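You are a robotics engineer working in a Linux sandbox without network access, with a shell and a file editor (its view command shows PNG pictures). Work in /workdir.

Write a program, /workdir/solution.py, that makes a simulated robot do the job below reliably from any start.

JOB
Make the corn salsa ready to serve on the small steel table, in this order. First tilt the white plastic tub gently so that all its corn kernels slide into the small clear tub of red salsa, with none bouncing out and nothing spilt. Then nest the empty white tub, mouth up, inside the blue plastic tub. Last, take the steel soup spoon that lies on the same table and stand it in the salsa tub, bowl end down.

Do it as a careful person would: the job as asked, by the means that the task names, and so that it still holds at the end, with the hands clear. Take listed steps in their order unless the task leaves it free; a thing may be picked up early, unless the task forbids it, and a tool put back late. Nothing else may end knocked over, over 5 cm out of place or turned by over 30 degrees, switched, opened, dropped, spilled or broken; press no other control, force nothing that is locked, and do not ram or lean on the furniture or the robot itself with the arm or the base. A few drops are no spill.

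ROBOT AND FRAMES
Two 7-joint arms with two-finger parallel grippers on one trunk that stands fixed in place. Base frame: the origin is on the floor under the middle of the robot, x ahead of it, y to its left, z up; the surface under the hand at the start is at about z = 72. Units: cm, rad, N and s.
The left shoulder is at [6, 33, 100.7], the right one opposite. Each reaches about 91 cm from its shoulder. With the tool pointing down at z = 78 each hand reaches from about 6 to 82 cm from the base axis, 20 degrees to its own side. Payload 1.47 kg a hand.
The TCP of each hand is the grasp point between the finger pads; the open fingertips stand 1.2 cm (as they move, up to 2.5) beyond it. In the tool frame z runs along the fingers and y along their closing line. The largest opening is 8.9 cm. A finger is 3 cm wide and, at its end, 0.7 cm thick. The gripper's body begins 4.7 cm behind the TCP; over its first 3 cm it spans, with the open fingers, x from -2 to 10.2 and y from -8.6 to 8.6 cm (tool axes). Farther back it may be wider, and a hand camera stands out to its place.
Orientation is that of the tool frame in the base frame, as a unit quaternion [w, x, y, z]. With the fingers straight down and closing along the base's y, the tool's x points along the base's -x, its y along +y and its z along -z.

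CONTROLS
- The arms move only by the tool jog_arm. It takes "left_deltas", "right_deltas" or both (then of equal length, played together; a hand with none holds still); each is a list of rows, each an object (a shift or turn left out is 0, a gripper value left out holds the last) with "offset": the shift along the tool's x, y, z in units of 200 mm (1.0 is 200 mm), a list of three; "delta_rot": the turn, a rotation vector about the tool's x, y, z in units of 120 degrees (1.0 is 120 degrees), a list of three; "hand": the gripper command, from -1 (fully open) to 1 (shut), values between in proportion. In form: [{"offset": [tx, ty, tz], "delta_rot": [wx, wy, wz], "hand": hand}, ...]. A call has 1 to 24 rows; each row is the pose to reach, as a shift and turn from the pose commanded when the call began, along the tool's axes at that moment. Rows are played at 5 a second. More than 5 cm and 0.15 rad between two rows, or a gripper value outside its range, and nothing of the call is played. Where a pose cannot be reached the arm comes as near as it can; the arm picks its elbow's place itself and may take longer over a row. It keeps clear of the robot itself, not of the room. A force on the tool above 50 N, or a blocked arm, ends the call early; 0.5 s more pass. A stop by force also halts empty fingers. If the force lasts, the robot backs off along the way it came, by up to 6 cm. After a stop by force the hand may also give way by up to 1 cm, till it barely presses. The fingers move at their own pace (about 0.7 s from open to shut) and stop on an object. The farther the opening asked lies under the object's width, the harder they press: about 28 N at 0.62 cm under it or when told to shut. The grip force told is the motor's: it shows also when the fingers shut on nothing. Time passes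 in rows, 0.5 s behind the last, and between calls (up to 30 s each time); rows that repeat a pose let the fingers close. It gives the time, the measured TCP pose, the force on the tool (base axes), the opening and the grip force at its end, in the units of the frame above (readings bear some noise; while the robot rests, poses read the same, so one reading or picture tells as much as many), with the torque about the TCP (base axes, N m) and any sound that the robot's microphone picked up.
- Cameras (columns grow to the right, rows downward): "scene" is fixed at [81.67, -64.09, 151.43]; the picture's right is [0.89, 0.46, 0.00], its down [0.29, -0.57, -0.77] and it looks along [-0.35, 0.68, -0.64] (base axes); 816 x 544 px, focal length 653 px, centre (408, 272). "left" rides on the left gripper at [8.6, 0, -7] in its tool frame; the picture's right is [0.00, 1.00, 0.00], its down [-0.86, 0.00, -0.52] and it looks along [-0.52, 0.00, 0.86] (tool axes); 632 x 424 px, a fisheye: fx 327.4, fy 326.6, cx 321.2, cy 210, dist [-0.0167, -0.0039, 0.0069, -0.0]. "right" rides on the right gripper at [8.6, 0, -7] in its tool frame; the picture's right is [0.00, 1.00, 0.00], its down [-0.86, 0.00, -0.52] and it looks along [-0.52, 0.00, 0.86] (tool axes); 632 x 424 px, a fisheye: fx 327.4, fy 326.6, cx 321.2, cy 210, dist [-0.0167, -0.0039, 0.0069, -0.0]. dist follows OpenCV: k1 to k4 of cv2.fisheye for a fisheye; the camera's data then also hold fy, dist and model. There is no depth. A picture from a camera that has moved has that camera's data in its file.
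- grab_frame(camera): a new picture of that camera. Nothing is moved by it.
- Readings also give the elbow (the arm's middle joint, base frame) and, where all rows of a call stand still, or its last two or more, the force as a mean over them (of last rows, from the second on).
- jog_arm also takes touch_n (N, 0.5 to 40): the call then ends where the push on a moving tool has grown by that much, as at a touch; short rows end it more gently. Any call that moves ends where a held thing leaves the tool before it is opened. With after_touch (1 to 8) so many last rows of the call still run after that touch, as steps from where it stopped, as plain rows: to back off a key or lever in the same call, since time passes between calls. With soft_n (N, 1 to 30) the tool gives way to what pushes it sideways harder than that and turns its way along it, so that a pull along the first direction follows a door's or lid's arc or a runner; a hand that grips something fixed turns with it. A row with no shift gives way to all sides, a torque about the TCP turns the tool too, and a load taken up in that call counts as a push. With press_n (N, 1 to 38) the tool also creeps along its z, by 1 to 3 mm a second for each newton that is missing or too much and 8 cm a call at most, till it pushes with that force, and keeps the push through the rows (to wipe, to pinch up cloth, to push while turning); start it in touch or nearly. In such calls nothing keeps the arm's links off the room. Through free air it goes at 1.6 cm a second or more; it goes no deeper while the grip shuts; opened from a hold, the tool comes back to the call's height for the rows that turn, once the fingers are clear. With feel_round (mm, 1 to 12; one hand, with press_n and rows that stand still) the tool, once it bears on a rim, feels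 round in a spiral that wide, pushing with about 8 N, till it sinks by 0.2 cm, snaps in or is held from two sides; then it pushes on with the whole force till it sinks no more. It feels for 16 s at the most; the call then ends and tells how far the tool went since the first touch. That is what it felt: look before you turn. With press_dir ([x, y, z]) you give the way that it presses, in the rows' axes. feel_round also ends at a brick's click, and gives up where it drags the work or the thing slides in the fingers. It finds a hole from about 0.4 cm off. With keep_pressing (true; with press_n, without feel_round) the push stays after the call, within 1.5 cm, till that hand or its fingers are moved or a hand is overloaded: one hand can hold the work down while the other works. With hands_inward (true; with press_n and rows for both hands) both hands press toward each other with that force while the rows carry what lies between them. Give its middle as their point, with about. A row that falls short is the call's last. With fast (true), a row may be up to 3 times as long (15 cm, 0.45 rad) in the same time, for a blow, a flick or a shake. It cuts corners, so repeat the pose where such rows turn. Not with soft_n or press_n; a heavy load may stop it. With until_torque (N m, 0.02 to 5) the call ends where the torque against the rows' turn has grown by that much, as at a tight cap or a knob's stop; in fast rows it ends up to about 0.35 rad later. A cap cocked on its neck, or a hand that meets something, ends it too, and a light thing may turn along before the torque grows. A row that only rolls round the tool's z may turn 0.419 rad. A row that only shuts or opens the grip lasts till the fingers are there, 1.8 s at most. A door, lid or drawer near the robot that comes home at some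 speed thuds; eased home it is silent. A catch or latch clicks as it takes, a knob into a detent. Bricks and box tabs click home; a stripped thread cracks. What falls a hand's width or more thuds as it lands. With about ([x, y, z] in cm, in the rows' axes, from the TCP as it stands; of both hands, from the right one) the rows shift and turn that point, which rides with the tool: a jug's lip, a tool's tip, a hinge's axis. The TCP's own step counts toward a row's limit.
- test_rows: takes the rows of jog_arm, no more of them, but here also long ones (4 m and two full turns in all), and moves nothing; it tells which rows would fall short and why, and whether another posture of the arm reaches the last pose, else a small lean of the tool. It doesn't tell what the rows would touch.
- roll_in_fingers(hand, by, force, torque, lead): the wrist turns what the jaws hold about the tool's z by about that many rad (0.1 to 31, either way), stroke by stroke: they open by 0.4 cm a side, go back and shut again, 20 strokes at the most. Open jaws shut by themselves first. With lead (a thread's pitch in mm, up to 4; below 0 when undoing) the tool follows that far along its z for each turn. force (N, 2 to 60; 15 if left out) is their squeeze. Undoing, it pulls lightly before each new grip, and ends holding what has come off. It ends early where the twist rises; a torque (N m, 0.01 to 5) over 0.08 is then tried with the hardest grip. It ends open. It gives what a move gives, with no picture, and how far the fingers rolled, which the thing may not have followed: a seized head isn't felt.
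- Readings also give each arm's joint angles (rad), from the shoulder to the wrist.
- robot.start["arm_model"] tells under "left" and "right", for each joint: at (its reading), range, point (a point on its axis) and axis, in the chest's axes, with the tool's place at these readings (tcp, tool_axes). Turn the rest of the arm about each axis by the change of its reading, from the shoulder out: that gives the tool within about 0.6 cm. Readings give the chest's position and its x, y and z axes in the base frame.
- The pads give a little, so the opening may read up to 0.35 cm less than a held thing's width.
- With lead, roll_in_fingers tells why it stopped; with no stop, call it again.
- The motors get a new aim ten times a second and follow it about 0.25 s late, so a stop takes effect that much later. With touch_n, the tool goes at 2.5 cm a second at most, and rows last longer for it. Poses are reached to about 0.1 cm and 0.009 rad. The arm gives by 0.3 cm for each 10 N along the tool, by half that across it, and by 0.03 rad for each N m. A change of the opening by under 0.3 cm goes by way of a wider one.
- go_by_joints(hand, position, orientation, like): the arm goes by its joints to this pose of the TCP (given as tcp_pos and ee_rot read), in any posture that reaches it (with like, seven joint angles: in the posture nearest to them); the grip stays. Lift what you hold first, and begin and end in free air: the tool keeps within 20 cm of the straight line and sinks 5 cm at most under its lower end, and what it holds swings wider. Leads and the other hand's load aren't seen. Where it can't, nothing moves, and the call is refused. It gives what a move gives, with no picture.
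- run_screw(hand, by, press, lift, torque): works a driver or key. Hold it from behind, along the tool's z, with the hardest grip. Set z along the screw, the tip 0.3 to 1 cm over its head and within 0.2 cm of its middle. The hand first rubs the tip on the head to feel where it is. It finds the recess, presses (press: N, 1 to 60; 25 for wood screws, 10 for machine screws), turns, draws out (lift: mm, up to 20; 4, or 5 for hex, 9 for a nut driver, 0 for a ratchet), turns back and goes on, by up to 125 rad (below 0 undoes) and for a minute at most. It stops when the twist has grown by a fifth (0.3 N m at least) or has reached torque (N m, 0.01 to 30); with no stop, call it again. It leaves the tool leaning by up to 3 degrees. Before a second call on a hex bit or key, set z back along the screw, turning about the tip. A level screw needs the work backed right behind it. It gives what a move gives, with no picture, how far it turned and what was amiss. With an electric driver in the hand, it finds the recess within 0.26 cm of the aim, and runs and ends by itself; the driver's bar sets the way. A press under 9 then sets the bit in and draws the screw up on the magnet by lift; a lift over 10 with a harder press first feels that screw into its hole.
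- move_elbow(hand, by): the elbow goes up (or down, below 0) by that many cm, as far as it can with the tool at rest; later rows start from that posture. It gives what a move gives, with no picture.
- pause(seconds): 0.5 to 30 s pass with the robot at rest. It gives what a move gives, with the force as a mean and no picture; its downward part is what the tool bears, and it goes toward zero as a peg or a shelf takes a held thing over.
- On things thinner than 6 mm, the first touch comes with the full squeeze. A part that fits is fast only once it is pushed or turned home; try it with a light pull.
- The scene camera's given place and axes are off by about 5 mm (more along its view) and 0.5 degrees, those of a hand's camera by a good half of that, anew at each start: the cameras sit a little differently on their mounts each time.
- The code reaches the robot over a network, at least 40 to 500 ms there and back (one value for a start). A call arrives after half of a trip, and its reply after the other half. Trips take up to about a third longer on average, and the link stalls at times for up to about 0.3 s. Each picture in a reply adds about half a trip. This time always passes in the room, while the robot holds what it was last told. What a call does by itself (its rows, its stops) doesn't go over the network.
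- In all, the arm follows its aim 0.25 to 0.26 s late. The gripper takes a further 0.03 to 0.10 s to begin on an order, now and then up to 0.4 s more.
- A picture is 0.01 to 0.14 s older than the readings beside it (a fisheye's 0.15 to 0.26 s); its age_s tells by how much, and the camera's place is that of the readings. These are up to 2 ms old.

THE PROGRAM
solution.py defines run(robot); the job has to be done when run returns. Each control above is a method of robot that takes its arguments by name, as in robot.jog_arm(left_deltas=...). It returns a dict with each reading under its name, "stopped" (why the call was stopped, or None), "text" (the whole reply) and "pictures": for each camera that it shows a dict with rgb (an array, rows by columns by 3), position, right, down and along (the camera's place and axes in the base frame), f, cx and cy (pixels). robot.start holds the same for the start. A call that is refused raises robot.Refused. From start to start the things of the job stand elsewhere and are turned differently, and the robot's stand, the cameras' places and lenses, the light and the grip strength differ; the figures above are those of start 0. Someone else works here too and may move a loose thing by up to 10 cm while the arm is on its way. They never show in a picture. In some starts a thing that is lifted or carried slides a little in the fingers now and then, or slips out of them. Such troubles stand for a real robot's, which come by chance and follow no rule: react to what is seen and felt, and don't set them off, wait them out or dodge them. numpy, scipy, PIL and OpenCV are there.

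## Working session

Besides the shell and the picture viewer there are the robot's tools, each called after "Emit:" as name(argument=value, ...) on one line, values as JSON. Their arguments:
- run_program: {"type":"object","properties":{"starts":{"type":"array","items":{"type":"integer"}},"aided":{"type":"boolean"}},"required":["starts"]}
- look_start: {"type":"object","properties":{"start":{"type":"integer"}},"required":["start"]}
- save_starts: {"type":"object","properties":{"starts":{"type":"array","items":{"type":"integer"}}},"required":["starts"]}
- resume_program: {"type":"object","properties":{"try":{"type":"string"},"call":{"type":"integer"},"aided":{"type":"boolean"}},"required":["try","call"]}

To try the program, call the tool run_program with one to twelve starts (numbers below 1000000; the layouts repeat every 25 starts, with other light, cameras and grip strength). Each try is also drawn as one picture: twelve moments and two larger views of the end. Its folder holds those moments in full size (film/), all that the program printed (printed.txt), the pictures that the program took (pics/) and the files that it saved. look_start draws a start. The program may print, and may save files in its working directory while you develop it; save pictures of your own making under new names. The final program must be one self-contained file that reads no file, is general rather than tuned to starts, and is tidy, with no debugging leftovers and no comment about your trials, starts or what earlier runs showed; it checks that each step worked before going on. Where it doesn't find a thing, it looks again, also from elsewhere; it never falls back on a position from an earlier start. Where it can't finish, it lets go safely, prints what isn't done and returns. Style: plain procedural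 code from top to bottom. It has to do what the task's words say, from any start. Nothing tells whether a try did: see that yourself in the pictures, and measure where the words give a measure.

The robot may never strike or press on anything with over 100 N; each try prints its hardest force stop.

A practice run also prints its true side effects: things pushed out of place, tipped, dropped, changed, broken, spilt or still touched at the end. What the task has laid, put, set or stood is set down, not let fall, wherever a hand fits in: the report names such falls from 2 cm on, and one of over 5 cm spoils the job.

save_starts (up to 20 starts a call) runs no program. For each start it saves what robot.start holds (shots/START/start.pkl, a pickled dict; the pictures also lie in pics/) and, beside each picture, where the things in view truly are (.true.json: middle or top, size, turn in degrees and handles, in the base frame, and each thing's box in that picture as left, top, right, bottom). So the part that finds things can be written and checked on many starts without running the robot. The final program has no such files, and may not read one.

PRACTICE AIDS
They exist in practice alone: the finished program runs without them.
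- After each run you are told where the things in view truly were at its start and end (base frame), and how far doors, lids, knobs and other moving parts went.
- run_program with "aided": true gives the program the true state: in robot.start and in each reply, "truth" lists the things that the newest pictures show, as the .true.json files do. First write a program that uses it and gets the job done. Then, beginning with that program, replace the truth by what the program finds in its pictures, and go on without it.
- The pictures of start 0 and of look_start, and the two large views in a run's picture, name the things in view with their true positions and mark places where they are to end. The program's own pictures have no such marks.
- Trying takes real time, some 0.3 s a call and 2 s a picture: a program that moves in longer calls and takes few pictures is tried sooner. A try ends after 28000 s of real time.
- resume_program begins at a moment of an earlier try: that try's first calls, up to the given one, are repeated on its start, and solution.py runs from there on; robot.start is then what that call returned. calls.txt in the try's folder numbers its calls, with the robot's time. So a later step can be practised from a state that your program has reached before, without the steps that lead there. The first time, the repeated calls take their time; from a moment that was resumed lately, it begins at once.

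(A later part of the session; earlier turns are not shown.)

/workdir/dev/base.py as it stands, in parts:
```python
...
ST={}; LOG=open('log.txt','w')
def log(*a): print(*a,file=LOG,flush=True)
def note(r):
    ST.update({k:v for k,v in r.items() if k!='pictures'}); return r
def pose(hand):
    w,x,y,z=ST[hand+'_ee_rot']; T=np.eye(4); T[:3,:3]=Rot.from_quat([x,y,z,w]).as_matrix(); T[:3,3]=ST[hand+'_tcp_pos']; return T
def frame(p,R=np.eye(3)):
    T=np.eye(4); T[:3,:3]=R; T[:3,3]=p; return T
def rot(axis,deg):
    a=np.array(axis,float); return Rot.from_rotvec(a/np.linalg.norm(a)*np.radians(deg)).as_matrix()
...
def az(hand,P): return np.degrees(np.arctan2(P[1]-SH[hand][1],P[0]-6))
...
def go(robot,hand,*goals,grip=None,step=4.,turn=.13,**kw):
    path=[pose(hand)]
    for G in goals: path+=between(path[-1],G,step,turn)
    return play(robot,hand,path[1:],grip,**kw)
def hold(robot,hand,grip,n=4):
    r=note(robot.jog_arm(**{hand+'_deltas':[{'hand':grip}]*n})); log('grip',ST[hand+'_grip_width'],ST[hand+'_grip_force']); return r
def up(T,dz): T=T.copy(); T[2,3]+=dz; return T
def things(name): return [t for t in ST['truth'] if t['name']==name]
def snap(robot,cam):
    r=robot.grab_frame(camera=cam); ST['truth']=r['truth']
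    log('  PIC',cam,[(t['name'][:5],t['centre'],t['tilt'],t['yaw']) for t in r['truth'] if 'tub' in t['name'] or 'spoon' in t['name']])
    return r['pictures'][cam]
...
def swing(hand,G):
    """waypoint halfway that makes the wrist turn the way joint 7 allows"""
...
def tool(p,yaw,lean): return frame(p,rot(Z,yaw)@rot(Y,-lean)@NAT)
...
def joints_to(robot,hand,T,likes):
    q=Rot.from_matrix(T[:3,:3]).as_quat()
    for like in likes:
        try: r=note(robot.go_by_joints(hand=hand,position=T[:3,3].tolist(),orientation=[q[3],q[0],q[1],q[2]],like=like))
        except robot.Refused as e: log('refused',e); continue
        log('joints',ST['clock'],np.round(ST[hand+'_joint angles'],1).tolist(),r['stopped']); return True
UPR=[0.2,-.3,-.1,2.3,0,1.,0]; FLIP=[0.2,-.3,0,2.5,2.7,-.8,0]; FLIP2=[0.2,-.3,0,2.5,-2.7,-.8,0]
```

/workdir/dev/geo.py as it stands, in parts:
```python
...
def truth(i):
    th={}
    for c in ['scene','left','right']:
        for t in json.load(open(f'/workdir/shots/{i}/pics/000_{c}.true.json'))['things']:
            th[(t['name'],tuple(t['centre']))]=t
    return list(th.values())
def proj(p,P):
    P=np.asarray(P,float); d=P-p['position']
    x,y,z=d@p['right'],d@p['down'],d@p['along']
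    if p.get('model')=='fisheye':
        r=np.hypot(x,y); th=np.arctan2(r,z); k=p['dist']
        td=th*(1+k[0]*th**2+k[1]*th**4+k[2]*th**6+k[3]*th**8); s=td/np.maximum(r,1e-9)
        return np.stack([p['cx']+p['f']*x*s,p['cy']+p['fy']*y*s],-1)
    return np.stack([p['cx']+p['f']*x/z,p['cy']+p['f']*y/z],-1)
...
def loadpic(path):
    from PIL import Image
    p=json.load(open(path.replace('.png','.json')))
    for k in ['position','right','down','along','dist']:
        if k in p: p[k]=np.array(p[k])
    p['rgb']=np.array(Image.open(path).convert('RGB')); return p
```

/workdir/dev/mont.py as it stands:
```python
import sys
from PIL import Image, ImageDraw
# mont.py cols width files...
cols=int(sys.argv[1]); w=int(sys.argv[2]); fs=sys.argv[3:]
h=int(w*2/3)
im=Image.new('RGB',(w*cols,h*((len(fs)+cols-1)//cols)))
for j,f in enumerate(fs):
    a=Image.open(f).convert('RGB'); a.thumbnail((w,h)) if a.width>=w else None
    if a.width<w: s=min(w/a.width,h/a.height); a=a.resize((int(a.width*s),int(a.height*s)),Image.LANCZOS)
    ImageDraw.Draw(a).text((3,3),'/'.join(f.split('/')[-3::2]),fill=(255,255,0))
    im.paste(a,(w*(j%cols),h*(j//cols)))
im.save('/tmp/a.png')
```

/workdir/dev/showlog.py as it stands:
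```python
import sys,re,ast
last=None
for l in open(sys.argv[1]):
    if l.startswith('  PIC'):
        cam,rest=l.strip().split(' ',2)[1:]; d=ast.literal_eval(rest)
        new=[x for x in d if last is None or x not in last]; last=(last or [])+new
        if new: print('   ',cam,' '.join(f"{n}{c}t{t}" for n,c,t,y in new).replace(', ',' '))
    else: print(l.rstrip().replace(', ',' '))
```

Emit:
run_program(starts=[5,7], aided=true)

```text
start 5: the program ran to its end; ended at 54 s after 37 calls; force stops 0; side effects: none; picture: runs/010_start5/film.png
truly, at the start (base frame, cm): plastic tub middle [75.1, 18.1, 76.5], turned 20.0 degrees; salsa tub middle [52.9, -23.1, 77.1], turned -80.0 degrees; plastic tub middle [75.1, -1.3, 76.5], turned 42.0 degrees; soup spoon middle [31.9, -34.6, 72.9], turned -14.0 degrees; tostada middle [34.4, -12.1, 76.5], turned 30.0 degrees; tostada middle [34.8, -12.1, 75.8], turned -20.0 degrees; tostada middle [34.3, -11.6, 75.1], turned -70.0 degrees
truly, at the end (base frame, cm): plastic tub middle [75.1, 18.1, 76.5], turned 20.0 degrees; salsa tub middle [52.9, -23.1, 77.1], turned -80.0 degrees; plastic tub middle [75.1, -1.3, 76.5], turned 42.0 degrees; soup spoon middle [32.0, -34.4, 72.9], turned -16.0 degrees; sealed napkin pack middle [42.0, 5.5, 77.0], turned 102.0 degrees; foil ball middle [51.0, 19.9, 74.3], turned 120.0 degrees; tostada middle [34.4, -12.1, 76.5], turned 30.0 degrees; tostada middle [34.8, -12.1, 75.8], turned -20.0 degrees; tostada middle [34.3, -11.6, 75.1], turned -70.0 degrees; tostada middle [34.8, -12.0, 74.4], turned -120.0 degrees; tostada middle [34.2, -12.1, 73.7], turned -170.0 degrees; tostada middle [34.9, -11.8, 73.0], turned 140.0 degrees; sealed chilli powder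 jar middle [26.0, 3.0, 81.5], turned 90.0 degrees; tortilla middle [66.3, -25.7, 72.2]; gordita middle [95.9, 5.0, 72.7], turned 170.0 degrees

start 7: the program ran to its end; ended at 52 s after 36 calls; force stops 0; side effects: none; picture: runs/010_start7/film.png
truly, at the start (base frame, cm): plastic tub middle [91.4, 24.2, 76.5], turned 30.0 degrees; salsa tub middle [61.2, -3.1, 77.1], turned 0.0 degrees; plastic tub middle [81.2, 5.7, 76.5], turned 13.0 degrees; soup spoon middle [33.3, -30.4, 72.9], turned -149.0 degrees; sealed chilli powder jar middle [31.0, 3.0, 81.5], turned 90.0 degrees; sealed napkin pack middle [47.0, 5.5, 77.0], turned 102.0 degrees; tostada middle [39.4, -12.1, 76.5], turned 30.0 degrees; tostada middle [39.8, -12.1, 75.8], turned -20.0 degrees; tostada middle [39.3, -11.6, 75.1], turned -70.0 degrees; tostada middle [39.8, -12.0, 74.4], turned -120.0 degrees; tostada middle [39.2, -12.1, 73.7], turned -170.0 degrees; tostada middle [39.9, -11.8, 73.0], turned 140.0 degrees; tostada middle [39.1, -11.9, 72.3], turned 90.0 degrees; foil ball middle [56.0, 19.9, 74.3], turned 120.0 degrees
truly, at the end (base frame, cm): plastic tub middle [91.4, 24.2, 76.5], turned 30.0 degrees; salsa tub middle [61.2, -3.1, 77.1], turned 0.0 degrees; plastic tub middle [81.2, 5.7, 76.5], turned 13.0 degrees; soup spoon middle [39.0, -32.0, 72.9], turned -138.0 degrees; foil ball middle [56.0, 19.9, 74.3], turned 120.0 degrees; tostada middle [39.4, -12.1, 76.5], turned 30.0 degrees; tostada middle [39.8, -12.1, 75.8], turned -20.0 degrees; sealed napkin pack middle [47.0, 5.5, 77.0], turned 102.0 degrees; tostada middle [39.3, -11.6, 75.1], turned -70.0 degrees; tostada middle [39.8, -12.0, 74.4], turned -120.0 degrees; tostada middle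 [39.2, -12.1, 73.7], turned -170.0 degrees; sealed chilli powder jar middle [31.0, 3.0, 81.5], turned 90.0 degrees; tostada middle [39.9, -11.8, 73.0], turned 140.0 degrees; tostada middle [39.1, -11.9, 72.3], turned 90.0 degrees; tortilla middle [71.3, -25.7, 72.2]; gordita middle [100.9, 5.0, 72.7], turned 170.0 degrees
```

```bash
cd /workdir && for s in 5 7; do python3 dev/showlog.py runs/010_start$s/log.txt | tail -24; echo; done; ls runs/010_start7/pics | grep png | tr '\n' ' '
```

```text
left 9.9 [42.04 29.97 112.01] err 0.1 0.0 Fz -0.2 w 8.87 q [-0.6 -0.5 0.5 2.0 0.2 1.6 3.0] elb 129
left 16.6 [60.0 17.85 106.95] err 0.2 0.0 Fz 0.3 w 3.56 q [-0.1 -0.2 0.4 2.2 -0.0 0.4 0.1] elb 130
    right plast[75.1 18.1 76.5]t0 salsa[52.9 -23.1 77.1]t0 plast[75.1 -1.3 76.5]t0 soup [31.9 -34.6 72.9]t0
left 20.0 [60.87 4.93 96.19] err 0.0 0.01 Fz 0.1 w 3.56 q [0.1 0.6 0.1 1.5 1.0 1.4 -2.1] elb 122
joints 24.6 [0.3 -0.4 -0.2 2.4 3.1 -1.2 0.4] None
right 26.0 [26.61 -33.29 84.51] err 0.2 0.01 Fz 0.2 w 2.86 q [0.3 -0.2 -0.3 2.6 3.1 -0.7 0.3] elb 130
right 28.5 [26.83 -33.24 75.98] err 0.1 0.01 Fz -0.3 w 2.86 q [1.9 -0.4 -1.6 2.7 2.3 -0.5 1.3] elb 128
STOP stopped in row 10 (right hand): the force on the tool changed by as much as was asked; the
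right 31.0 [26.78 -33.36 74.48] err 1.0 0.01 Fz 1.4 w 2.86 q [2.0 -0.4 -1.8 2.8 2.2 -0.5 1.3] elb 127
F [-0.1 -0.1 1.4]
grip 1.17 24.6
F [-0.2 0.1 1.2] [26.79 -33.36 74.5]
    right soup [31.9 -34.6 72.9]t1
STOP stopped in row 3 (right hand): the held thing left the tool; the commanded pose is now the
right 33.9 [26.82 -33.38 76.39] err 1.1 0.0 Fz -0.2 w 0.02 q [1.9 -0.4 -1.6 2.7 2.3 -0.5 1.2] elb 128
    right soup [32.0 -34.4 72.9]t13
right 36.9 [26.71 -33.23 98.52] err 0.1 0.01 Fz 0.6 w 0.02 q [1.3 -0.7 -0.8 2.4 2.6 -1.3 1.1] elb 125
joints 39.8 [-0.0 -0.7 0.4 2.9 0.9 0.1 -0.6] None
right 41.2 [56.57 -22.24 98.54] err 0.1 0.0 Fz 0.1 w 0.02 q [1.1 -0.1 -0.8 2.7 0.1 -0.6 -0.1] elb 130
right 48.3 [56.56 -22.36 85.0] err 0.1 0.0 Fz 0.8 w 0.02 q [0.8 0.6 -0.7 2.6 -0.1 -1.1 0.4] elb 122
tip [ 51.69895475 -23.41851514  71.70142774]
grip 3.06 0.0
right 51.8 [50.53 -23.56 88.17] err 0.1 0.0 Fz 0.5 w 3.06 q [0.9 0.4 -0.7 2.9 -0.1 -1.2 0.3] elb 126
right 53.8 [41.08 -25.55 102.18] err 0.1 0.0 Fz 0.2 w 3.06 q [-0.3 -1.0 0.4 2.8 0.7 0.7 -0.5] elb 121

right 1.6 [37.89 -29.78 112.27] err 0.4 0.0 Fz -1.0 w 8.85 q [0.8 -0.6 -0.5 2.1 -0.3 1.6 -2.7] elb 127
right 8.6 [42.06 -30.15 101.98] err 0.2 0.0 Fz 0.0 w 2.84 q [0.1 -0.6 0.0 2.5 -0.0 1.0 0.1] elb 128
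left 10.2 [41.83 30.03 111.97] err 0.2 0.0 Fz -0.3 w 8.89 q [0.8 -0.5 -0.6 2.0 -0.2 1.6 -2.8] elb 129
left 15.7 [60.17 18.01 107.07] err 0.2 0.0 Fz -0.3 w 3.56 q [0.4 -0.2 -0.1 2.2 -0.2 0.4 0.3] elb 131
    right plast[91.4 24.2 76.5]t0 salsa[61.2 -3.1 77.1]t0 plast[81.2 5.7 76.5]t0 soup [33.3 -30.4 72.9]t0
left 19.3 [69.24 24.77 96.11] err 0.2 0.01 Fz 0.6 w 3.56 q [-0.1 1.1 -0.4 0.7 1.3 2.0 -2.1] elb 111
joints 20.6 [0.4 -0.5 -0.2 2.5 -0.1 1.2 -0.3] None
right 22.3 [37.76 -27.42 84.44] err 0.3 0.0 Fz -0.5 w 2.84 q [0.4 -0.3 -0.3 2.7 -0.1 0.7 -0.3] elb 130
right 23.8 [37.91 -27.96 76.08] err 0.3 0.01 Fz 0.5 w 2.84 q [0.5 0.0 -0.3 2.8 0.0 0.4 -0.4] elb 130
STOP stopped in row 10 (right hand): the force on the tool changed by as much as was asked; the
right 26.4 [37.78 -27.61 74.49] err 1.0 0.01 Fz 1.3 w 2.84 q [0.5 0.1 -0.3 2.8 0.1 0.3 -0.4] elb 129
F [-0.6 0.6 1.3]
grip 0.03 16.7
F [-0.8 0.2 -0.8] [37.78 -27.6 74.49]
    right soup [39.0 -32.0 72.9]t13
right 29.9 [37.78 -27.61 77.4] err 0.1 0.0 Fz 0.9 w 0.03 q [0.5 -0.1 -0.3 2.8 -0.0 0.4 -0.4] elb 130
right 33.0 [38.01 -27.62 98.62] err 0.2 0.0 Fz 0.7 w 0.03 q [0.4 -0.5 -0.2 2.5 -0.1 1.2 -0.3] elb 128
joints 35.6 [-0.1 -0.1 0.7 2.4 0.8 -0.0 -0.6] None
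right 37.6 [64.74 -1.23 98.51] err 0.2 0.0 Fz -0.7 w 0.03 q [-0.2 0.6 1.0 2.1 0.7 -0.6 -1.0] elb 124
right 44.8 [64.37 -1.04 85.1] err 0.2 0.01 Fz -0.5 w 0.03 q [-0.2 1.0 0.9 2.1 0.4 -0.9 -1.0] elb 114
tip [60.04945381 -3.56790501 71.78839596]
grip 3.08 0.1
right 48.8 [59.0 -4.05 88.35] err 0.1 0.0 Fz 0.2 w 3.08 q [-0.3 0.8 1.0 2.3 0.4 -1.0 -0.9] elb 118
right 51.1 [50.73 -8.84 102.18] err 0.1 0.01 Fz -0.3 w 3.08 q [-0.5 -0.5 1.0 2.4 0.8 0.5 -0.6] elb 128

000_left.png 000_right.png 000_scene.png 008_right.png 011_right.png 014_right.png 019_right.png 021_right.png 024_right.png 026_right.png 027_left.png 029_right.png 030_left.png 034_left.png 036_left.png 039_right.png 040_left.png 042_right.png 043_scene.png 
```

```bash
cd /workdir && cat > dev/e7.py <<'EOF'
def run(robot):
    note(robot.start)
    R,L=pose('right'),pose('left')
    go(robot,'right',frame([38,-30,112],R[:3,:3])); go(robot,'right',*swing('right',tool([42,-30,102],0,15)),grip=.35)
    snap(robot,'right')
    sp=things('soup spoon')[0]; psi=sp['yaw']; s=rot(Z,psi)@X; c=np.r_[sp['centre'][:2],72]
    n=np.cross(Z,s); n=n*np.sign(-n[1]); ya=np.degrees(np.arctan2(n[1],n[0]))
    V=tool(c+4*n+[0,0,5],ya,-40)
    joints_to(robot,'right',up(V,20),[UPR]); go(robot,'right',up(V,4),grip=-1); snap(robot,'right'); go(robot,'right',V,step=1,touch_n=3); snap(robot,'right')
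    go(robot,'right',up(V,20),grip=.35)
    first=True
    for d in (1.5,2.5,3.5,4.5):
        sp=things('soup spoon')[0]; psi=sp['yaw']; s=rot(Z,psi)@X; c=np.r_[sp['centre'][:2],72]
        g=c-d*s; G=tool(g+[0,0,2.5],psi+180,0)
        away=np.cos(np.radians(psi-az('right',g)))>0
        if first: joints_to(robot,'right',up(G,24),[FLIP,FLIP2] if away else [UPR]); first=False
        log('---- d',d)
        go(robot,'right',up(G,5),grip=.35);go(robot,'right',up(G,1.5)); go(robot,'right',up(G,-1),step=.2,touch_n=3)
        hold(robot,'right',1); log('F',ST['right_force'],ST['right_tcp_pos']); snap(robot,'right')
        P=pose('right')
        go(robot,'right',up(P,4),step=1); snap(robot,'right')
        go(robot,'right',up(P,.1),step=1); hold(robot,'right',.35); go(robot,'right',up(P,6)); snap(robot,'right')
EOF
cat dev/base.py dev/e7.py > solution.py; python3 - <<'EOF'
import sys; sys.path.insert(0,'/workdir/dev')
from geo import *
for i in range(15):
    t=[x for x in truth(i) if x['name']=='soup spoon']
    print(i,[(x['centre'],x['yaw']) for x in t])
EOF
```

```text
0 [([31.7, -25.5, 72.9], 152.0)]
1 [([48.7, -27.6, 72.9], -51.0)]
2 [([31.3, -26.3, 72.9], 39.0)]
3 [([43.7, -22.0, 72.9], 146.0)]
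4 [([44.8, -22.2, 72.9], -3.0)]
5 [([31.9, -34.6, 72.9], -14.0)]
6 [([45.3, -23.2, 72.9], 179.0)]
7 [([33.3, -30.4, 72.9], -149.0)]
8 [([46.7, -25.1, 72.9], -4.0)]
9 [([48.3, -28.6, 72.9], -179.0)]
10 [([39.8, -30.7, 72.9], -19.0)]
11 [([38.9, -28.0, 72.9], -19.0)]
12 [([46.5, -25.7, 72.9], 169.0)]
13 [([37.9, -32.5, 72.9], 162.0)]
14 [([34.0, -26.7, 72.9], 179.0)]
```

Emit:
run_program(starts=[9], aided=true)

```text
start 9: the program ran to its end; ended at 67 s after 55 calls; force stops 0; side effects: none; picture: runs/011_start9/film.png
truly, at the start (base frame, cm): plastic tub middle [85.1, 21.1, 76.5], turned 76.0 degrees; salsa tub middle [55.4, -12.7, 77.1], turned -164.0 degrees; plastic tub middle [73.6, -3.4, 76.5], turned -12.0 degrees; soup spoon middle [48.3, -28.6, 72.9], turned -179.0 degrees; tostada middle [34.5, -12.1, 76.5], turned 30.0 degrees; sealed chilli powder jar middle [26.0, 3.0, 81.5], turned 90.0 degrees; tostada middle [34.8, -12.0, 75.8], turned -20.0 degrees; tostada middle [34.3, -11.6, 75.1], turned -70.0 degrees; tostada middle [34.8, -12.0, 74.4], turned -120.0 degrees; tostada middle [34.2, -12.1, 73.7], turned -170.0 degrees; tostada middle [34.9, -11.8, 73.0], turned 140.0 degrees
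truly, at the end (base frame, cm): plastic tub middle [85.1, 21.1, 76.5], turned 76.0 degrees; salsa tub middle [55.4, -12.7, 77.1], turned -164.0 degrees; plastic tub middle [73.6, -3.4, 76.5], turned -12.0 degrees; soup spoon middle [47.0, -23.3, 72.9], turned 173.0 degrees; tortilla middle [66.3, -25.7, 72.2]; tostada middle [34.8, -12.0, 75.8], turned -20.0 degrees; tostada middle [34.5, -12.1, 76.5], turned 30.0 degrees; tostada middle [34.8, -12.0, 74.4], turned -120.0 degrees; tostada middle [34.3, -11.6, 75.1], turned -70.0 degrees; tostada middle [34.2, -12.1, 73.7], turned -170.0 degrees; tostada middle [34.9, -11.8, 73.0], turned 140.0 degrees; tostada middle [34.1, -11.9, 72.3], turned 90.0 degrees; sealed napkin pack middle [42.0, 5.5, 77.0], turned 102.0 degrees; sealed chilli powder jar middle [26.0, 3.0, 81.5], turned 90.0 degrees; green bucket middle [92.0, -29.0, 83.5], turned 140.0 degrees; foil ball middle [51.0, 20.0, 74.3], turned 120.0 degrees
```

```bash
cd /workdir && python3 dev/showlog.py runs/011_start9/log.txt | cut -c1-130; fs=$(ls runs/011_start9/pics/*right.png | sed -n 3,6p); python3 dev/mont.py 2 760 $fs
```

```text
right 1.6 [37.87 -30.03 111.9] err 0.2 0.0 Fz -0.1 w 8.86 q [0.9 -0.6 -0.5 2.1 -0.3 1.6 -2.7] elb 127
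right 8.5 [41.94 -30.18 102.09] err 0.2 0.0 Fz 1.2 w 2.89 q [0.1 -0.6 -0.0 2.5 -0.0 1.0 0.1] elb 127
    right plast[85.1 21.1 76.5]t0 salsa[55.4 -12.7 77.1]t0 plast[73.6 -3.4 76.5]t0 soup [48.3 -28.6 72.9]t0
joints 10.4 [-0.3 -0.0 -0.0 2.1 0.7 1.4 1.0] None
right 12.0 [48.47 -32.48 80.93] err 0.2 0.0 Fz -0.1 w 8.88 q [-0.3 0.3 0.1 2.2 0.8 1.0 0.7] elb 127
    right soup [46.8 -25.5 72.9]t12
right 14.4 [48.19 -32.75 77.11] err 0.3 0.0 Fz 0.3 w 8.88 q [-0.3 0.4 0.1 2.2 0.8 1.0 0.6] elb 126
    right soup [45.9 -23.8 72.9]t13
right 16.2 [48.4 -32.53 96.85] err 0.2 0.01 Fz -0.9 w 2.86 q [-0.3 -0.0 0.0 2.1 0.7 1.3 1.0] elb 130
joints 17.8 [0.1 -0.2 0.1 2.2 0.0 1.1 0.2] None
---- d 1.5
right 19.4 [47.35 -23.92 79.54] err 0.1 0.0 Fz -0.1 w 2.86 q [0.1 0.2 0.1 2.4 -0.0 0.6 0.3] elb 129
right 20.2 [47.56 -23.86 75.99] err 0.2 0.0 Fz 0.4 w 2.86 q [0.1 0.3 0.1 2.4 -0.1 0.5 0.3] elb 128
STOP stopped in row 10 (right hand): the force on the tool changed by as much as was asked; the
right 22.9 [47.3 -23.84 74.51] err 1.0 0.0 Fz 0.0 w 2.86 q [0.1 0.3 0.1 2.4 -0.1 0.4 0.3] elb 127
grip 0.86 28.3
F [0.0 -1.1 1.4] [47.3 -23.85 74.55]
    right soup [45.9 -23.7 72.9]t13
right 26.2 [47.35 -23.89 78.43] err 0.1 0.01 Fz 0.3 w 0.91 q [0.1 0.2 0.1 2.4 -0.0 0.5 0.3] elb 129
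    right soup [46.9 -23.6 72.9]t0
STOP stopped in row 3 (right hand): the held thing left the tool; the commanded pose is now the
right 27.4 [47.38 -23.87 77.64] err 3.0 0.01 Fz -0.5 w 0.0 q [0.1 0.2 0.1 2.4 -0.0 0.5 0.3] elb 128
grip 2.9 0.0
right 30.1 [47.23 -23.88 80.54] err 0.1 0.0 Fz 0.3 w 2.9 q [0.1 0.1 0.1 2.4 -0.0 0.6 0.3] elb 129
    right soup [46.9 -23.5 72.9]t4
---- d 2.5
right 31.1 [49.47 -23.8 79.54] err 0.1 0.01 Fz -0.3 w 2.9 q [0.1 0.2 0.1 2.3 -0.1 0.6 0.4] elb 128
right 32.0 [49.38 -23.91 76.24] err 0.3 0.01 Fz 0.0 w 2.9 q [0.1 0.3 0.1 2.3 -0.1 0.5 0.4] elb 127
STOP stopped in row 10 (right hand): the force on the tool changed by as much as was asked; the
right 34.5 [49.38 -23.78 74.52] err 1.0 0.01 Fz 0.7 w 2.9 q [0.1 0.3 0.1 2.3 -0.1 0.5 0.4] elb 126
grip 0.98 27.9
F [-0.8 0.0 0.6] [49.38 -23.77 74.53]
    right soup [46.9 -23.5 72.9]t3
right 38.0 [49.43 -23.78 78.54] err 0.1 0.0 Fz -0.3 w 0.0 q [0.1 0.2 0.1 2.3 -0.0 0.6 0.4] elb 128
    right soup [47.2 -23.3 72.9]t1
STOP stopped in row 1 (right hand): the held thing left the tool; the commanded pose is now the
right 38.9 [49.43 -23.77 78.49] err 3.9 0.0 Fz -0.3 w 0.0 q [0.1 0.2 0.1 2.3 -0.0 0.6 0.4] elb 128
grip 2.86 0.1
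right 41.5 [49.39 -23.72 80.53] err 0.1 0.0 Fz 0.4 w 2.86 q [0.1 0.2 0.1 2.3 -0.0 0.6 0.4] elb 128
    right soup [47.2 -23.4 72.9]t0
---- d 3.5
right 42.5 [50.7 -23.88 79.36] err 0.2 0.01 Fz 0.6 w 2.86 q [0.1 0.2 0.1 2.3 -0.0 0.6 0.4] elb 128
right 43.4 [50.69 -23.92 76.23] err 0.2 0.01 Fz 0.6 w 2.86 q [0.1 0.3 0.1 2.3 -0.1 0.5 0.4] elb 127
STOP stopped in row 11 (right hand): the force on the tool changed by as much as was asked; the
right 46.1 [50.66 -23.77 74.52] err 1.0 0.01 Fz 1.1 w 2.86 q [0.1 0.4 0.1 2.3 -0.1 0.5 0.4] elb 126
grip 1.02 27.2
F [0.5 0.4 -0.3] [50.66 -23.76 74.53]
right 49.5 [50.74 -23.77 78.63] err 0.1 0.0 Fz 0.1 w 1.02 q [0.1 0.3 0.1 2.3 -0.1 0.6 0.4] elb 128
    right soup [47.3 -23.4 77.0]t0
right 51.2 [50.59 -23.72 74.5] err 0.2 0.0 Fz -0.1 w 1.02 q [0.1 0.4 0.1 2.3 -0.1 0.5 0.4] elb 126
grip 2.93 0.0
right 53.9 [50.69 -23.85 80.4] err 0.2 0.01 Fz -0.6 w 2.93 q [0.1 0.2 0.1 2.3 -0.0 0.6 0.4] elb 128
    right soup [47.1 -23.3 72.9]t0
---- d 4.5
right 54.8 [51.66 -23.87 79.67] err 0.2 0.0 Fz 0.3 w 2.93 q [0.1 0.3 0.1 2.3 -0.0 0.6 0.3] elb 128
right 55.8 [51.61 -23.84 75.73] err 0.3 0.01 Fz -1.1 w 2.93 q [0.1 0.4 0.1 2.3 -0.1 0.5 0.4] elb 126
STOP stopped in row 10 (right hand): the force on the tool changed by as much as was asked; the
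right 58.3 [51.47 -23.83 74.5] err 1.0 0.0 Fz 0.4 w 2.93 q [0.1 0.4 0.1 2.3 -0.1 0.5 0.4] elb 126
grip 1.11 28.2
F [0.6 0.0 0.2] [51.47 -23.83 74.54]
right 61.7 [51.44 -23.83 78.49] err 0.1 0.0 Fz -0.1 w 1.11 q [0.1 0.3 0.1 2.3 -0.1 0.6 0.4] elb 127
    right soup [47.1 -23.3 76.9]t0
right 63.3 [51.36 -23.78 74.57] err 0.1 0.0 Fz -0.4 w 1.11 q [0.1 0.4 0.1 2.3 -0.1 0.5 0.4] elb 126
grip 2.89 0.2
right 66.5 [51.56 -23.66 80.73] err 0.3 0.0 Fz 0.6 w 2.89 q [0.1 0.2 0.1 2.3 -0.0 0.6 0.4] elb 128
    right soup [47.0 -23.3 72.9]t0
```

View /tmp/a.png

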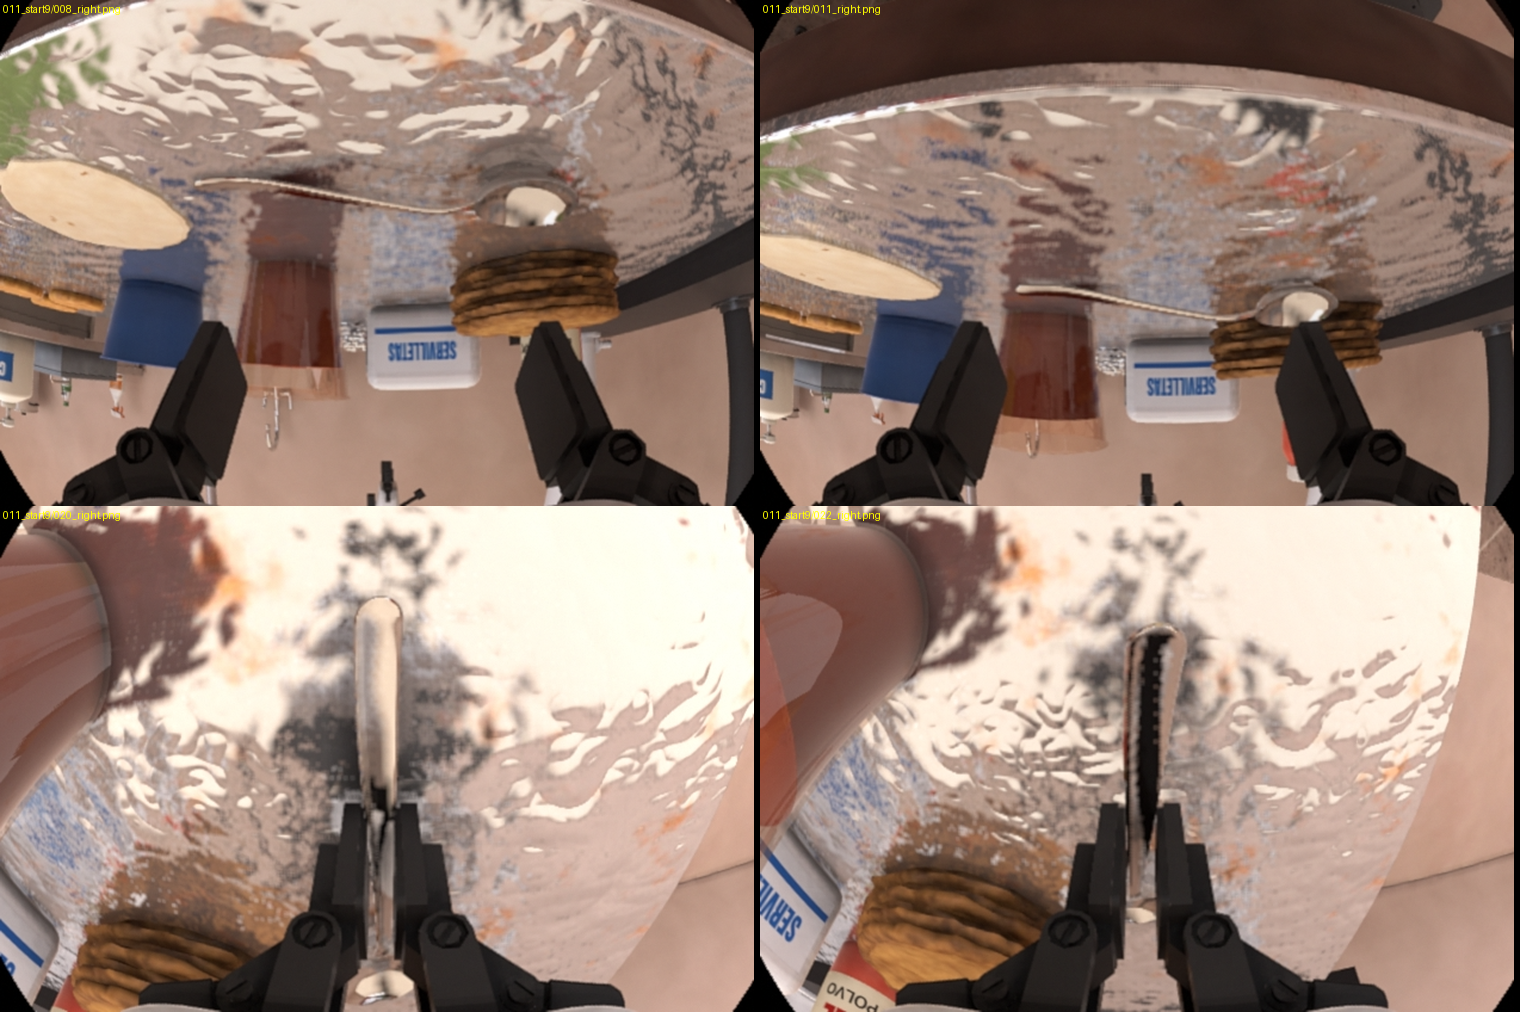

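```bash
cd /workdir && grep PIC runs/011_start9/log.txt | cut -c1-400 | grep -o "'soup ', [^)]*)" ; grep PIC runs/010_start7/log.txt | grep -o "'soup ', [^)]*)" | head -5; python3 - <<'EOF'
import sys; sys.path.insert(0,'/workdir/dev')
from geo import *
from PIL import Image
import re
L=[l for l in open('runs/011_start9/log.txt') if 'PIC' in l]
out=[]
for f,l in (('008',L[1]),('011',L[2])):
    m=re.search(r"'soup ', (\[[^\]]*\]), (\d+), ([-\d.]+)",l); c=np.array(eval(m[1])); psi=np.radians(float(m[3]))
    p=loadpic(f'runs/011_start9/pics/{f}_right.png'); s=np.array([np.cos(psi),np.sin(psi),0])
    a,z=np.meshgrid(np.arange(-10,10,1/70),np.arange(75,71,-1/70))
    P=np.r_[c[:2],0]+a[...,None]*s+z[...,None]*np.array([0,0,1.])
    uv=proj(p,P).astype(np.float32); im=cv2.remap(p['rgb'],uv[...,0],uv[...,1],cv2.INTER_CUBIC)
    for k in range(-10,10): cv2.line(im,((k+10)*70,0),((k+10)*70,15),(0,255,0)); cv2.putText(im,str(k),((k+10)*70,28),0,.4,(0,255,0))
    for k in (72,73,74): cv2.line(im,(0,(75-k)*70),(1400,(75-k)*70),(0,255,0))
    out.append(im)
Image.fromarray(np.vstack(out)).save('/tmp/a.png')
EOF
```

```text
'soup ', [48.3, -28.6, 72.9], 0, -179.0)
'soup ', [46.8, -25.5, 72.9], 12, 178.0)
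'soup ', [45.9, -23.8, 72.9], 13, 177.0)
'soup ', [45.9, -23.7, 72.9], 13, 175.0)
'soup ', [46.9, -23.6, 72.9], 0, 173.0)
'soup ', [46.9, -23.5, 72.9], 4, 173.0)
'soup ', [46.9, -23.5, 72.9], 3, 173.0)
'soup ', [47.2, -23.3, 72.9], 1, 173.0)
'soup ', [47.2, -23.4, 72.9], 0, 173.0)
'soup ', [47.2, -23.4, 72.9], 0, 173.0)
'soup ', [47.3, -23.4, 77.0], 0, 173.0)
'soup ', [47.1, -23.3, 72.9], 0, 173.0)
'soup ', [47.1, -23.3, 72.9], 0, 173.0)
'soup ', [47.1, -23.3, 76.9], 0, 173.0)
'soup ', [47.0, -23.3, 72.9], 0, 173.0)
'soup ', [33.3, -30.4, 72.9], 0, -149.0)
'soup ', [33.3, -30.4, 72.9], 0, -149.0)
'soup ', [33.3, -30.4, 72.9], 0, -149.0)
'soup ', [39.0, -32.0, 72.9], 13, -138.0)
'soup ', [39.0, -32.0, 72.9], 13, -138.0)
```

View /tmp/a.png

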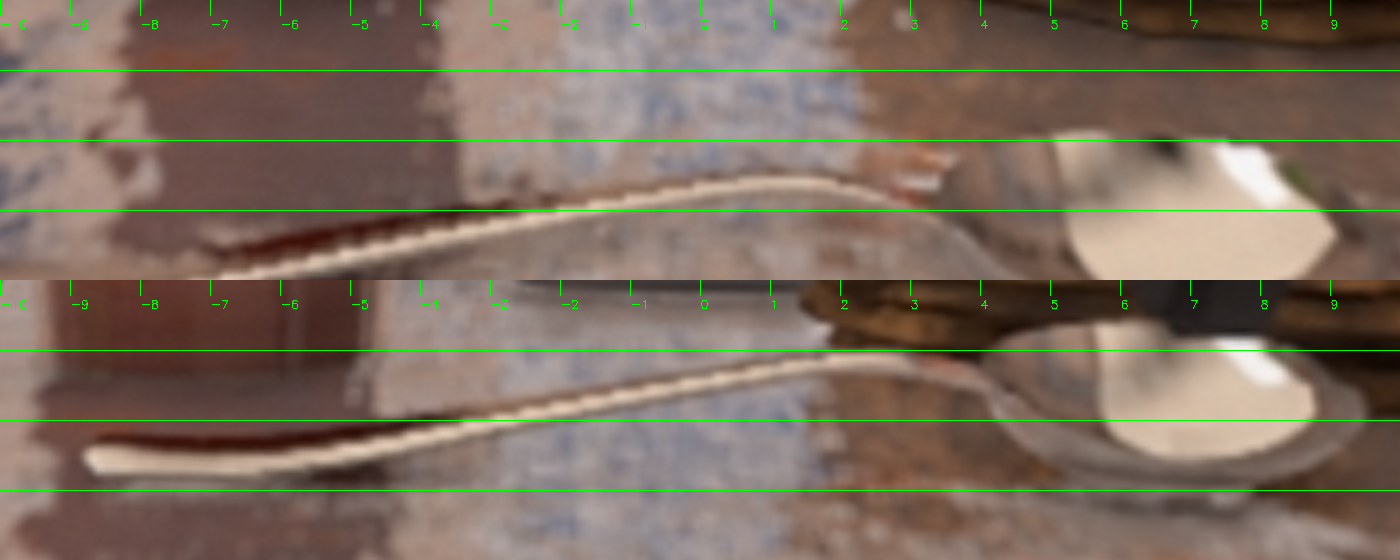

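```bash
cd /workdir && cat > dev/e7.py <<'EOF'
def run(robot):
    note(robot.start)
    R,L=pose('right'),pose('left')
    go(robot,'right',frame([38,-30,112],R[:3,:3])); go(robot,'right',*swing('right',tool([42,-30,102],0,15)),grip=.35)
    snap(robot,'right')
    first=True
    for d in (3.2,3.2,2.0,3.2,1.0):
        for k in range(2):
            sp=things('soup spoon')[0]; psi=sp['yaw']; s=rot(Z,psi)@X; c=np.r_[sp['centre'][:2],72]
            g=c-(d+.4)*s; G=tool(g+[0,0,2.7],psi+180,-10)
            away=np.cos(np.radians(psi-az('right',g)))>0
            if first: joints_to(robot,'right',up(G,24),[FLIP,FLIP2] if away else [UPR]); first=False; go(robot,'right',up(G,10)); snap(robot,'right')
        log('---- d',d)
        go(robot,'right',up(G,1.2),grip=.35); go(robot,'right',up(G,-1),step=.2,touch_n=3)
        hold(robot,'right',1)
        P=pose('right')
        go(robot,'right',up(P,6),step=1); note(robot.pause(seconds=2)); log('HELD',d,ST['right_grip_width']);snap(robot,'right')
        go(robot,'right',up(P,.1),step=1); hold(robot,'right',.35); go(robot,'right',up(P,6)); snap(robot,'right')
EOF
cat dev/base.py dev/e7.py > solution.py
```

```text
(no output)
```

Emit:
run_program(starts=[9,5,1,3], aided=true)

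```text
start 9: the program ran to its end; ended at 85 s after 57 calls; force stops 0; side effects: none; picture: runs/012_start9/film.png
truly, at the start (base frame, cm): plastic tub middle [85.1, 21.1, 76.5], turned 76.0 degrees; salsa tub middle [55.4, -12.7, 77.1], turned -164.0 degrees; plastic tub middle [73.6, -3.4, 76.5], turned -12.0 degrees; soup spoon middle [48.3, -28.6, 72.9], turned -179.0 degrees; tostada middle [34.5, -12.1, 76.5], turned 30.0 degrees; sealed chilli powder jar middle [26.0, 3.0, 81.5], turned 90.0 degrees; tostada middle [34.8, -12.0, 75.8], turned -20.0 degrees; tostada middle [34.3, -11.6, 75.1], turned -70.0 degrees; tostada middle [34.8, -12.0, 74.4], turned -120.0 degrees; tostada middle [34.2, -12.1, 73.7], turned -170.0 degrees; tostada middle [34.9, -11.8, 73.0], turned 140.0 degrees
truly, at the end (base frame, cm): plastic tub middle [85.1, 21.1, 76.5], turned 76.0 degrees; salsa tub middle [55.4, -12.7, 77.1], turned -164.0 degrees; plastic tub middle [73.6, -3.4, 76.5], turned -12.0 degrees; soup spoon middle [48.6, -28.6, 72.9], turned -179.0 degrees; tortilla middle [66.3, -25.7, 72.2]; tostada middle [34.8, -12.0, 75.8], turned -20.0 degrees; tostada middle [34.8, -12.0, 74.4], turned -120.0 degrees; tostada middle [34.5, -12.1, 76.5], turned 30.0 degrees; tostada middle [34.2, -12.1, 73.7], turned -170.0 degrees; tostada middle [34.3, -11.6, 75.1], turned -70.0 degrees; tostada middle [34.9, -11.8, 73.0], turned 140.0 degrees; tostada middle [34.1, -11.9, 72.3], turned 90.0 degrees; sealed napkin pack middle [42.0, 5.5, 77.0], turned 102.0 degrees; sealed chilli powder jar middle [26.0, 3.0, 81.5], turned 90.0 degrees; green bucket middle [92.0, -29.0, 83.5], turned 140.0 degrees

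start 5: the program ran to its end; ended at 83 s after 57 calls; force stops 0; side effects: none; picture: runs/012_start5/film.png
truly, at the start (base frame, cm): plastic tub middle [75.1, 18.1, 76.5], turned 20.0 degrees; salsa tub middle [52.9, -23.1, 77.1], turned -80.0 degrees; plastic tub middle [75.1, -1.3, 76.5], turned 42.0 degrees; soup spoon middle [31.9, -34.6, 72.9], turned -14.0 degrees; tostada middle [34.4, -12.1, 76.5], turned 30.0 degrees; tostada middle [34.8, -12.1, 75.8], turned -20.0 degrees; tostada middle [34.3, -11.6, 75.1], turned -70.0 degrees
truly, at the end (base frame, cm): plastic tub middle [75.1, 18.1, 76.5], turned 20.0 degrees; salsa tub middle [52.9, -23.1, 77.1], turned -80.0 degrees; plastic tub middle [75.1, -1.3, 76.5], turned 42.0 degrees; soup spoon middle [32.0, -34.7, 72.9], turned -14.0 degrees; tostada middle [34.4, -12.1, 76.5], turned 30.0 degrees; tostada middle [34.8, -12.1, 75.8], turned -20.0 degrees; tostada middle [34.2, -12.1, 73.7], turned -170.0 degrees; tostada middle [34.8, -12.0, 74.4], turned -120.0 degrees; tostada middle [34.3, -11.6, 75.1], turned -70.0 degrees; tostada middle [34.1, -11.9, 72.3], turned 90.0 degrees; tostada middle [34.9, -11.8, 73.0], turned 140.0 degrees; tortilla middle [66.3, -25.7, 72.2]; sealed chilli powder jar middle [26.0, 3.0, 81.5], turned 90.0 degrees; sealed napkin pack middle [42.0, 5.5, 77.0], turned 102.0 degrees

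start 1: the program ran to its end; ended at 92 s after 57 calls; force stops 0; side effects: none; picture: runs/012_start1/film.png
truly, at the start (base frame, cm): plastic tub middle [75.7, 25.8, 76.5], turned -175.0 degrees; salsa tub middle [57.7, -0.8, 77.1], turned -164.0 degrees; plastic tub middle [75.8, 5.5, 76.5], turned -150.0 degrees; soup spoon middle [48.7, -27.6, 72.9], turned -51.0 degrees; tostada middle [34.4, -7.1, 76.5], turned 30.0 degrees; tostada middle [34.8, -7.0, 75.8], turned -20.0 degrees; sealed chilli powder jar middle [26.0, 8.0, 81.5], turned 90.0 degrees; tostada middle [34.3, -6.6, 75.1], turned -70.0 degrees; tostada middle [34.8, -7.0, 74.4], turned -120.0 degrees; tostada middle [34.2, -7.1, 73.7], turned -170.0 degrees; sealed napkin pack middle [42.0, 10.5, 77.0], turned 102.0 degrees; tostada middle [34.9, -6.8, 73.0], turned 140.0 degrees; tostada middle [34.1, -6.9, 72.3], turned 90.0 degrees
truly, at the end (base frame, cm): plastic tub middle [75.7, 25.8, 76.5], turned -175.0 degrees; salsa tub middle [57.7, -0.8, 77.1], turned -164.0 degrees; plastic tub middle [75.8, 5.5, 76.5], turned -150.0 degrees; soup spoon middle [49.0, -27.8, 72.9], turned -53.0 degrees; tortilla middle [66.3, -20.7, 72.2]; tostada middle [34.8, -7.0, 75.8], turned -20.0 degrees; tostada middle [34.4, -7.1, 76.5], turned 30.0 degrees; tostada middle [34.8, -7.0, 74.4], turned -120.0 degrees; tostada middle [34.2, -7.1, 73.7], turned -170.0 degrees; tostada middle [34.3, -6.6, 75.1], turned -70.0 degrees; tostada middle [34.9, -6.8, 73.0], turned 140.0 degrees; tostada middle [34.1, -6.9, 72.3], turned 90.0 degrees; sealed napkin pack middle [42.0, 10.5, 77.0], turned 102.0 degrees; sealed chilli powder jar middle [26.0, 8.0, 81.5], turned 90.0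 degrees; green bucket middle [92.0, -24.0, 83.5], turned 140.0 degrees

start 3: the program ran to its end; ended at 96 s after 57 calls; force stops 0; side effects: none; picture: runs/012_start3/film.png
truly, at the start (base frame, cm): plastic tub middle [82.6, 29.8, 76.5], turned 130.0 degrees; salsa tub middle [69.6, -2.0, 77.1], turned 3.0 degrees; plastic tub middle [77.0, 12.0, 76.5], turned 90.0 degrees; soup spoon middle [43.7, -22.0, 72.9], turned 146.0 degrees; sealed chilli powder jar middle [31.0, 13.0, 81.5], turned 90.0 degrees; tostada middle [39.4, -2.1, 76.5], turned 30.0 degrees; sealed napkin pack middle [47.0, 15.5, 77.0], turned 102.0 degrees; tostada middle [39.8, -2.1, 75.8], turned -20.0 degrees; tostada middle [39.3, -1.6, 75.1], turned -70.0 degrees; tostada middle [39.8, -2.0, 74.4], turned -120.0 degrees; tostada middle [39.2, -2.1, 73.7], turned -170.0 degrees; tostada middle [39.9, -1.8, 73.0], turned 140.0 degrees; tostada middle [39.1, -1.9, 72.3], turned 90.0 degrees
truly, at the end (base frame, cm): plastic tub middle [82.6, 29.8, 76.5], turned 130.0 degrees; salsa tub middle [69.6, -2.0, 77.1], turned 3.0 degrees; plastic tub middle [77.0, 12.0, 76.5], turned 90.0 degrees; soup spoon middle [53.3, -21.5, 72.9], turned 138.0 degrees; tortilla middle [71.3, -15.7, 72.2]; tostada middle [39.8, -2.1, 75.8], turned -20.0 degrees; tostada middle [39.8, -2.0, 74.4], turned -120.0 degrees; tostada middle [39.4, -2.1, 76.5], turned 30.0 degrees; tostada middle [39.2, -2.1, 73.7], turned -170.0 degrees; tostada middle [39.3, -1.6, 75.1], turned -70.0 degrees; tostada middle [39.9, -1.8, 73.0], turned 140.0 degrees; tostada middle [39.1, -1.9, 72.3], turned 90.0 degrees; sealed chilli powder jar middle [31.0, 13.0, 81.5], turned 90.0 degrees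; sealed napkin pack middle [47.0, 15.5, 77.0], turned 102.0 degrees; green bucket middle [97.0, -19.0, 83.5], turned 140.0 degrees
```

```bash
cd /workdir && for s in 9 5 1 3; do echo == $s; python3 dev/showlog.py runs/012_start$s/log.txt | grep -E "HELD|left the|^grip [01]\.|soup" | sed -e 's/.*\(soup.*\)/\1/' | cut -c1-60 | tr '\n' '|'; echo; done
```

```text
== 9
soup [48.3 -28.6 72.9]t0|grip 1.05 28.2|HELD 3.2 1.02|soup [48.3 -28.7 78.6]t3|soup [48.5 -28.6 72.9]t0|grip 1.02 27.5|HELD 3.2 1.02|soup [48.5 -28.6 78.9]t0|soup [48.6 -28.7 72.9]t0|grip 0.97 28.2|HELD 2.0 0.97|soup [48.6 -28.7 78.9]t1|soup [48.7 -28.6 72.9]t0|grip 1.02 27.8|STOP stopped in row 6 (right hand): the held thing left the |HELD 3.2 0.02|soup [48.7 -28.6 72.9]t4|grip 0.87 28.1|HELD 1.0 0.87|soup [48.6 -28.7 78.8]t3|soup [48.6 -28.6 72.9]t4|
== 5
soup [31.9 -34.6 72.9]t0|grip 1.01 24.8|HELD 3.2 1.01|soup [31.9 -34.5 78.9]t1|soup [31.9 -34.7 72.9]t0|grip 1.04 25.0|HELD 3.2 1.04|soup [31.8 -34.7 78.9]t1|soup [32.0 -34.7 72.9]t0|grip 0.96 25.1|HELD 2.0 0.96|soup [32.0 -34.7 78.9]t1|soup [32.1 -34.8 72.9]t0|grip 1.07 24.9|HELD 3.2 1.07|soup [32.0 -34.8 78.9]t0|soup [32.0 -34.8 72.9]t4|grip 0.88 25.3|HELD 1.0 0.88|soup [32.0 -34.7 78.9]t3|soup [32.0 -34.7 72.9]t4|
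== 1
soup [48.7 -27.6 72.9]t0|grip 1.05 27.5|HELD 3.2 1.05|soup [48.9 -27.3 79.0]t1|soup [48.9 -27.4 72.9]t0|grip 1.04 28.0|HELD 3.2 1.04|soup [48.9 -27.3 79.0]t1|soup [49.0 -27.5 72.9]t0|grip 0.93 27.7|HELD 2.0 0.93|soup [49.0 -27.5 78.8]t1|soup [49.0 -27.4 72.9]t0|grip 1.05 28.2|HELD 3.2 1.05|soup [49.1 -27.6 78.8]t0|grip 0.9 28.3|HELD 1.0 0.9|soup [48.9 -27.3 78.7]t1|soup [49.0 -27.8 72.9]t0|
== 3
soup [43.7 -22.0 72.9]t0|grip 0.01 16.9|HELD 3.2 0.01|soup [52.4 -21.4 72.9]t13|grip 1.02 20.7|HELD 3.2 1.02|soup [52.4 -21.4 78.9]t13|soup [52.5 -21.4 72.9]t13|grip 0.96 21.1|HELD 2.0 0.96|soup [52.6 -21.2 78.9]t9|soup [52.6 -21.3 72.9]t13|grip 0.99 20.8|HELD 3.2 0.99|soup [52.6 -21.3 78.9]t13|soup [52.6 -21.4 72.9]t13|grip 0.89 21.3|STOP stopped in row 6 (right hand): the held thing left the |HELD 1.0 0.0|soup [53.1 -21.7 72.9]t13|soup [53.3 -21.5 72.9]t0|
```

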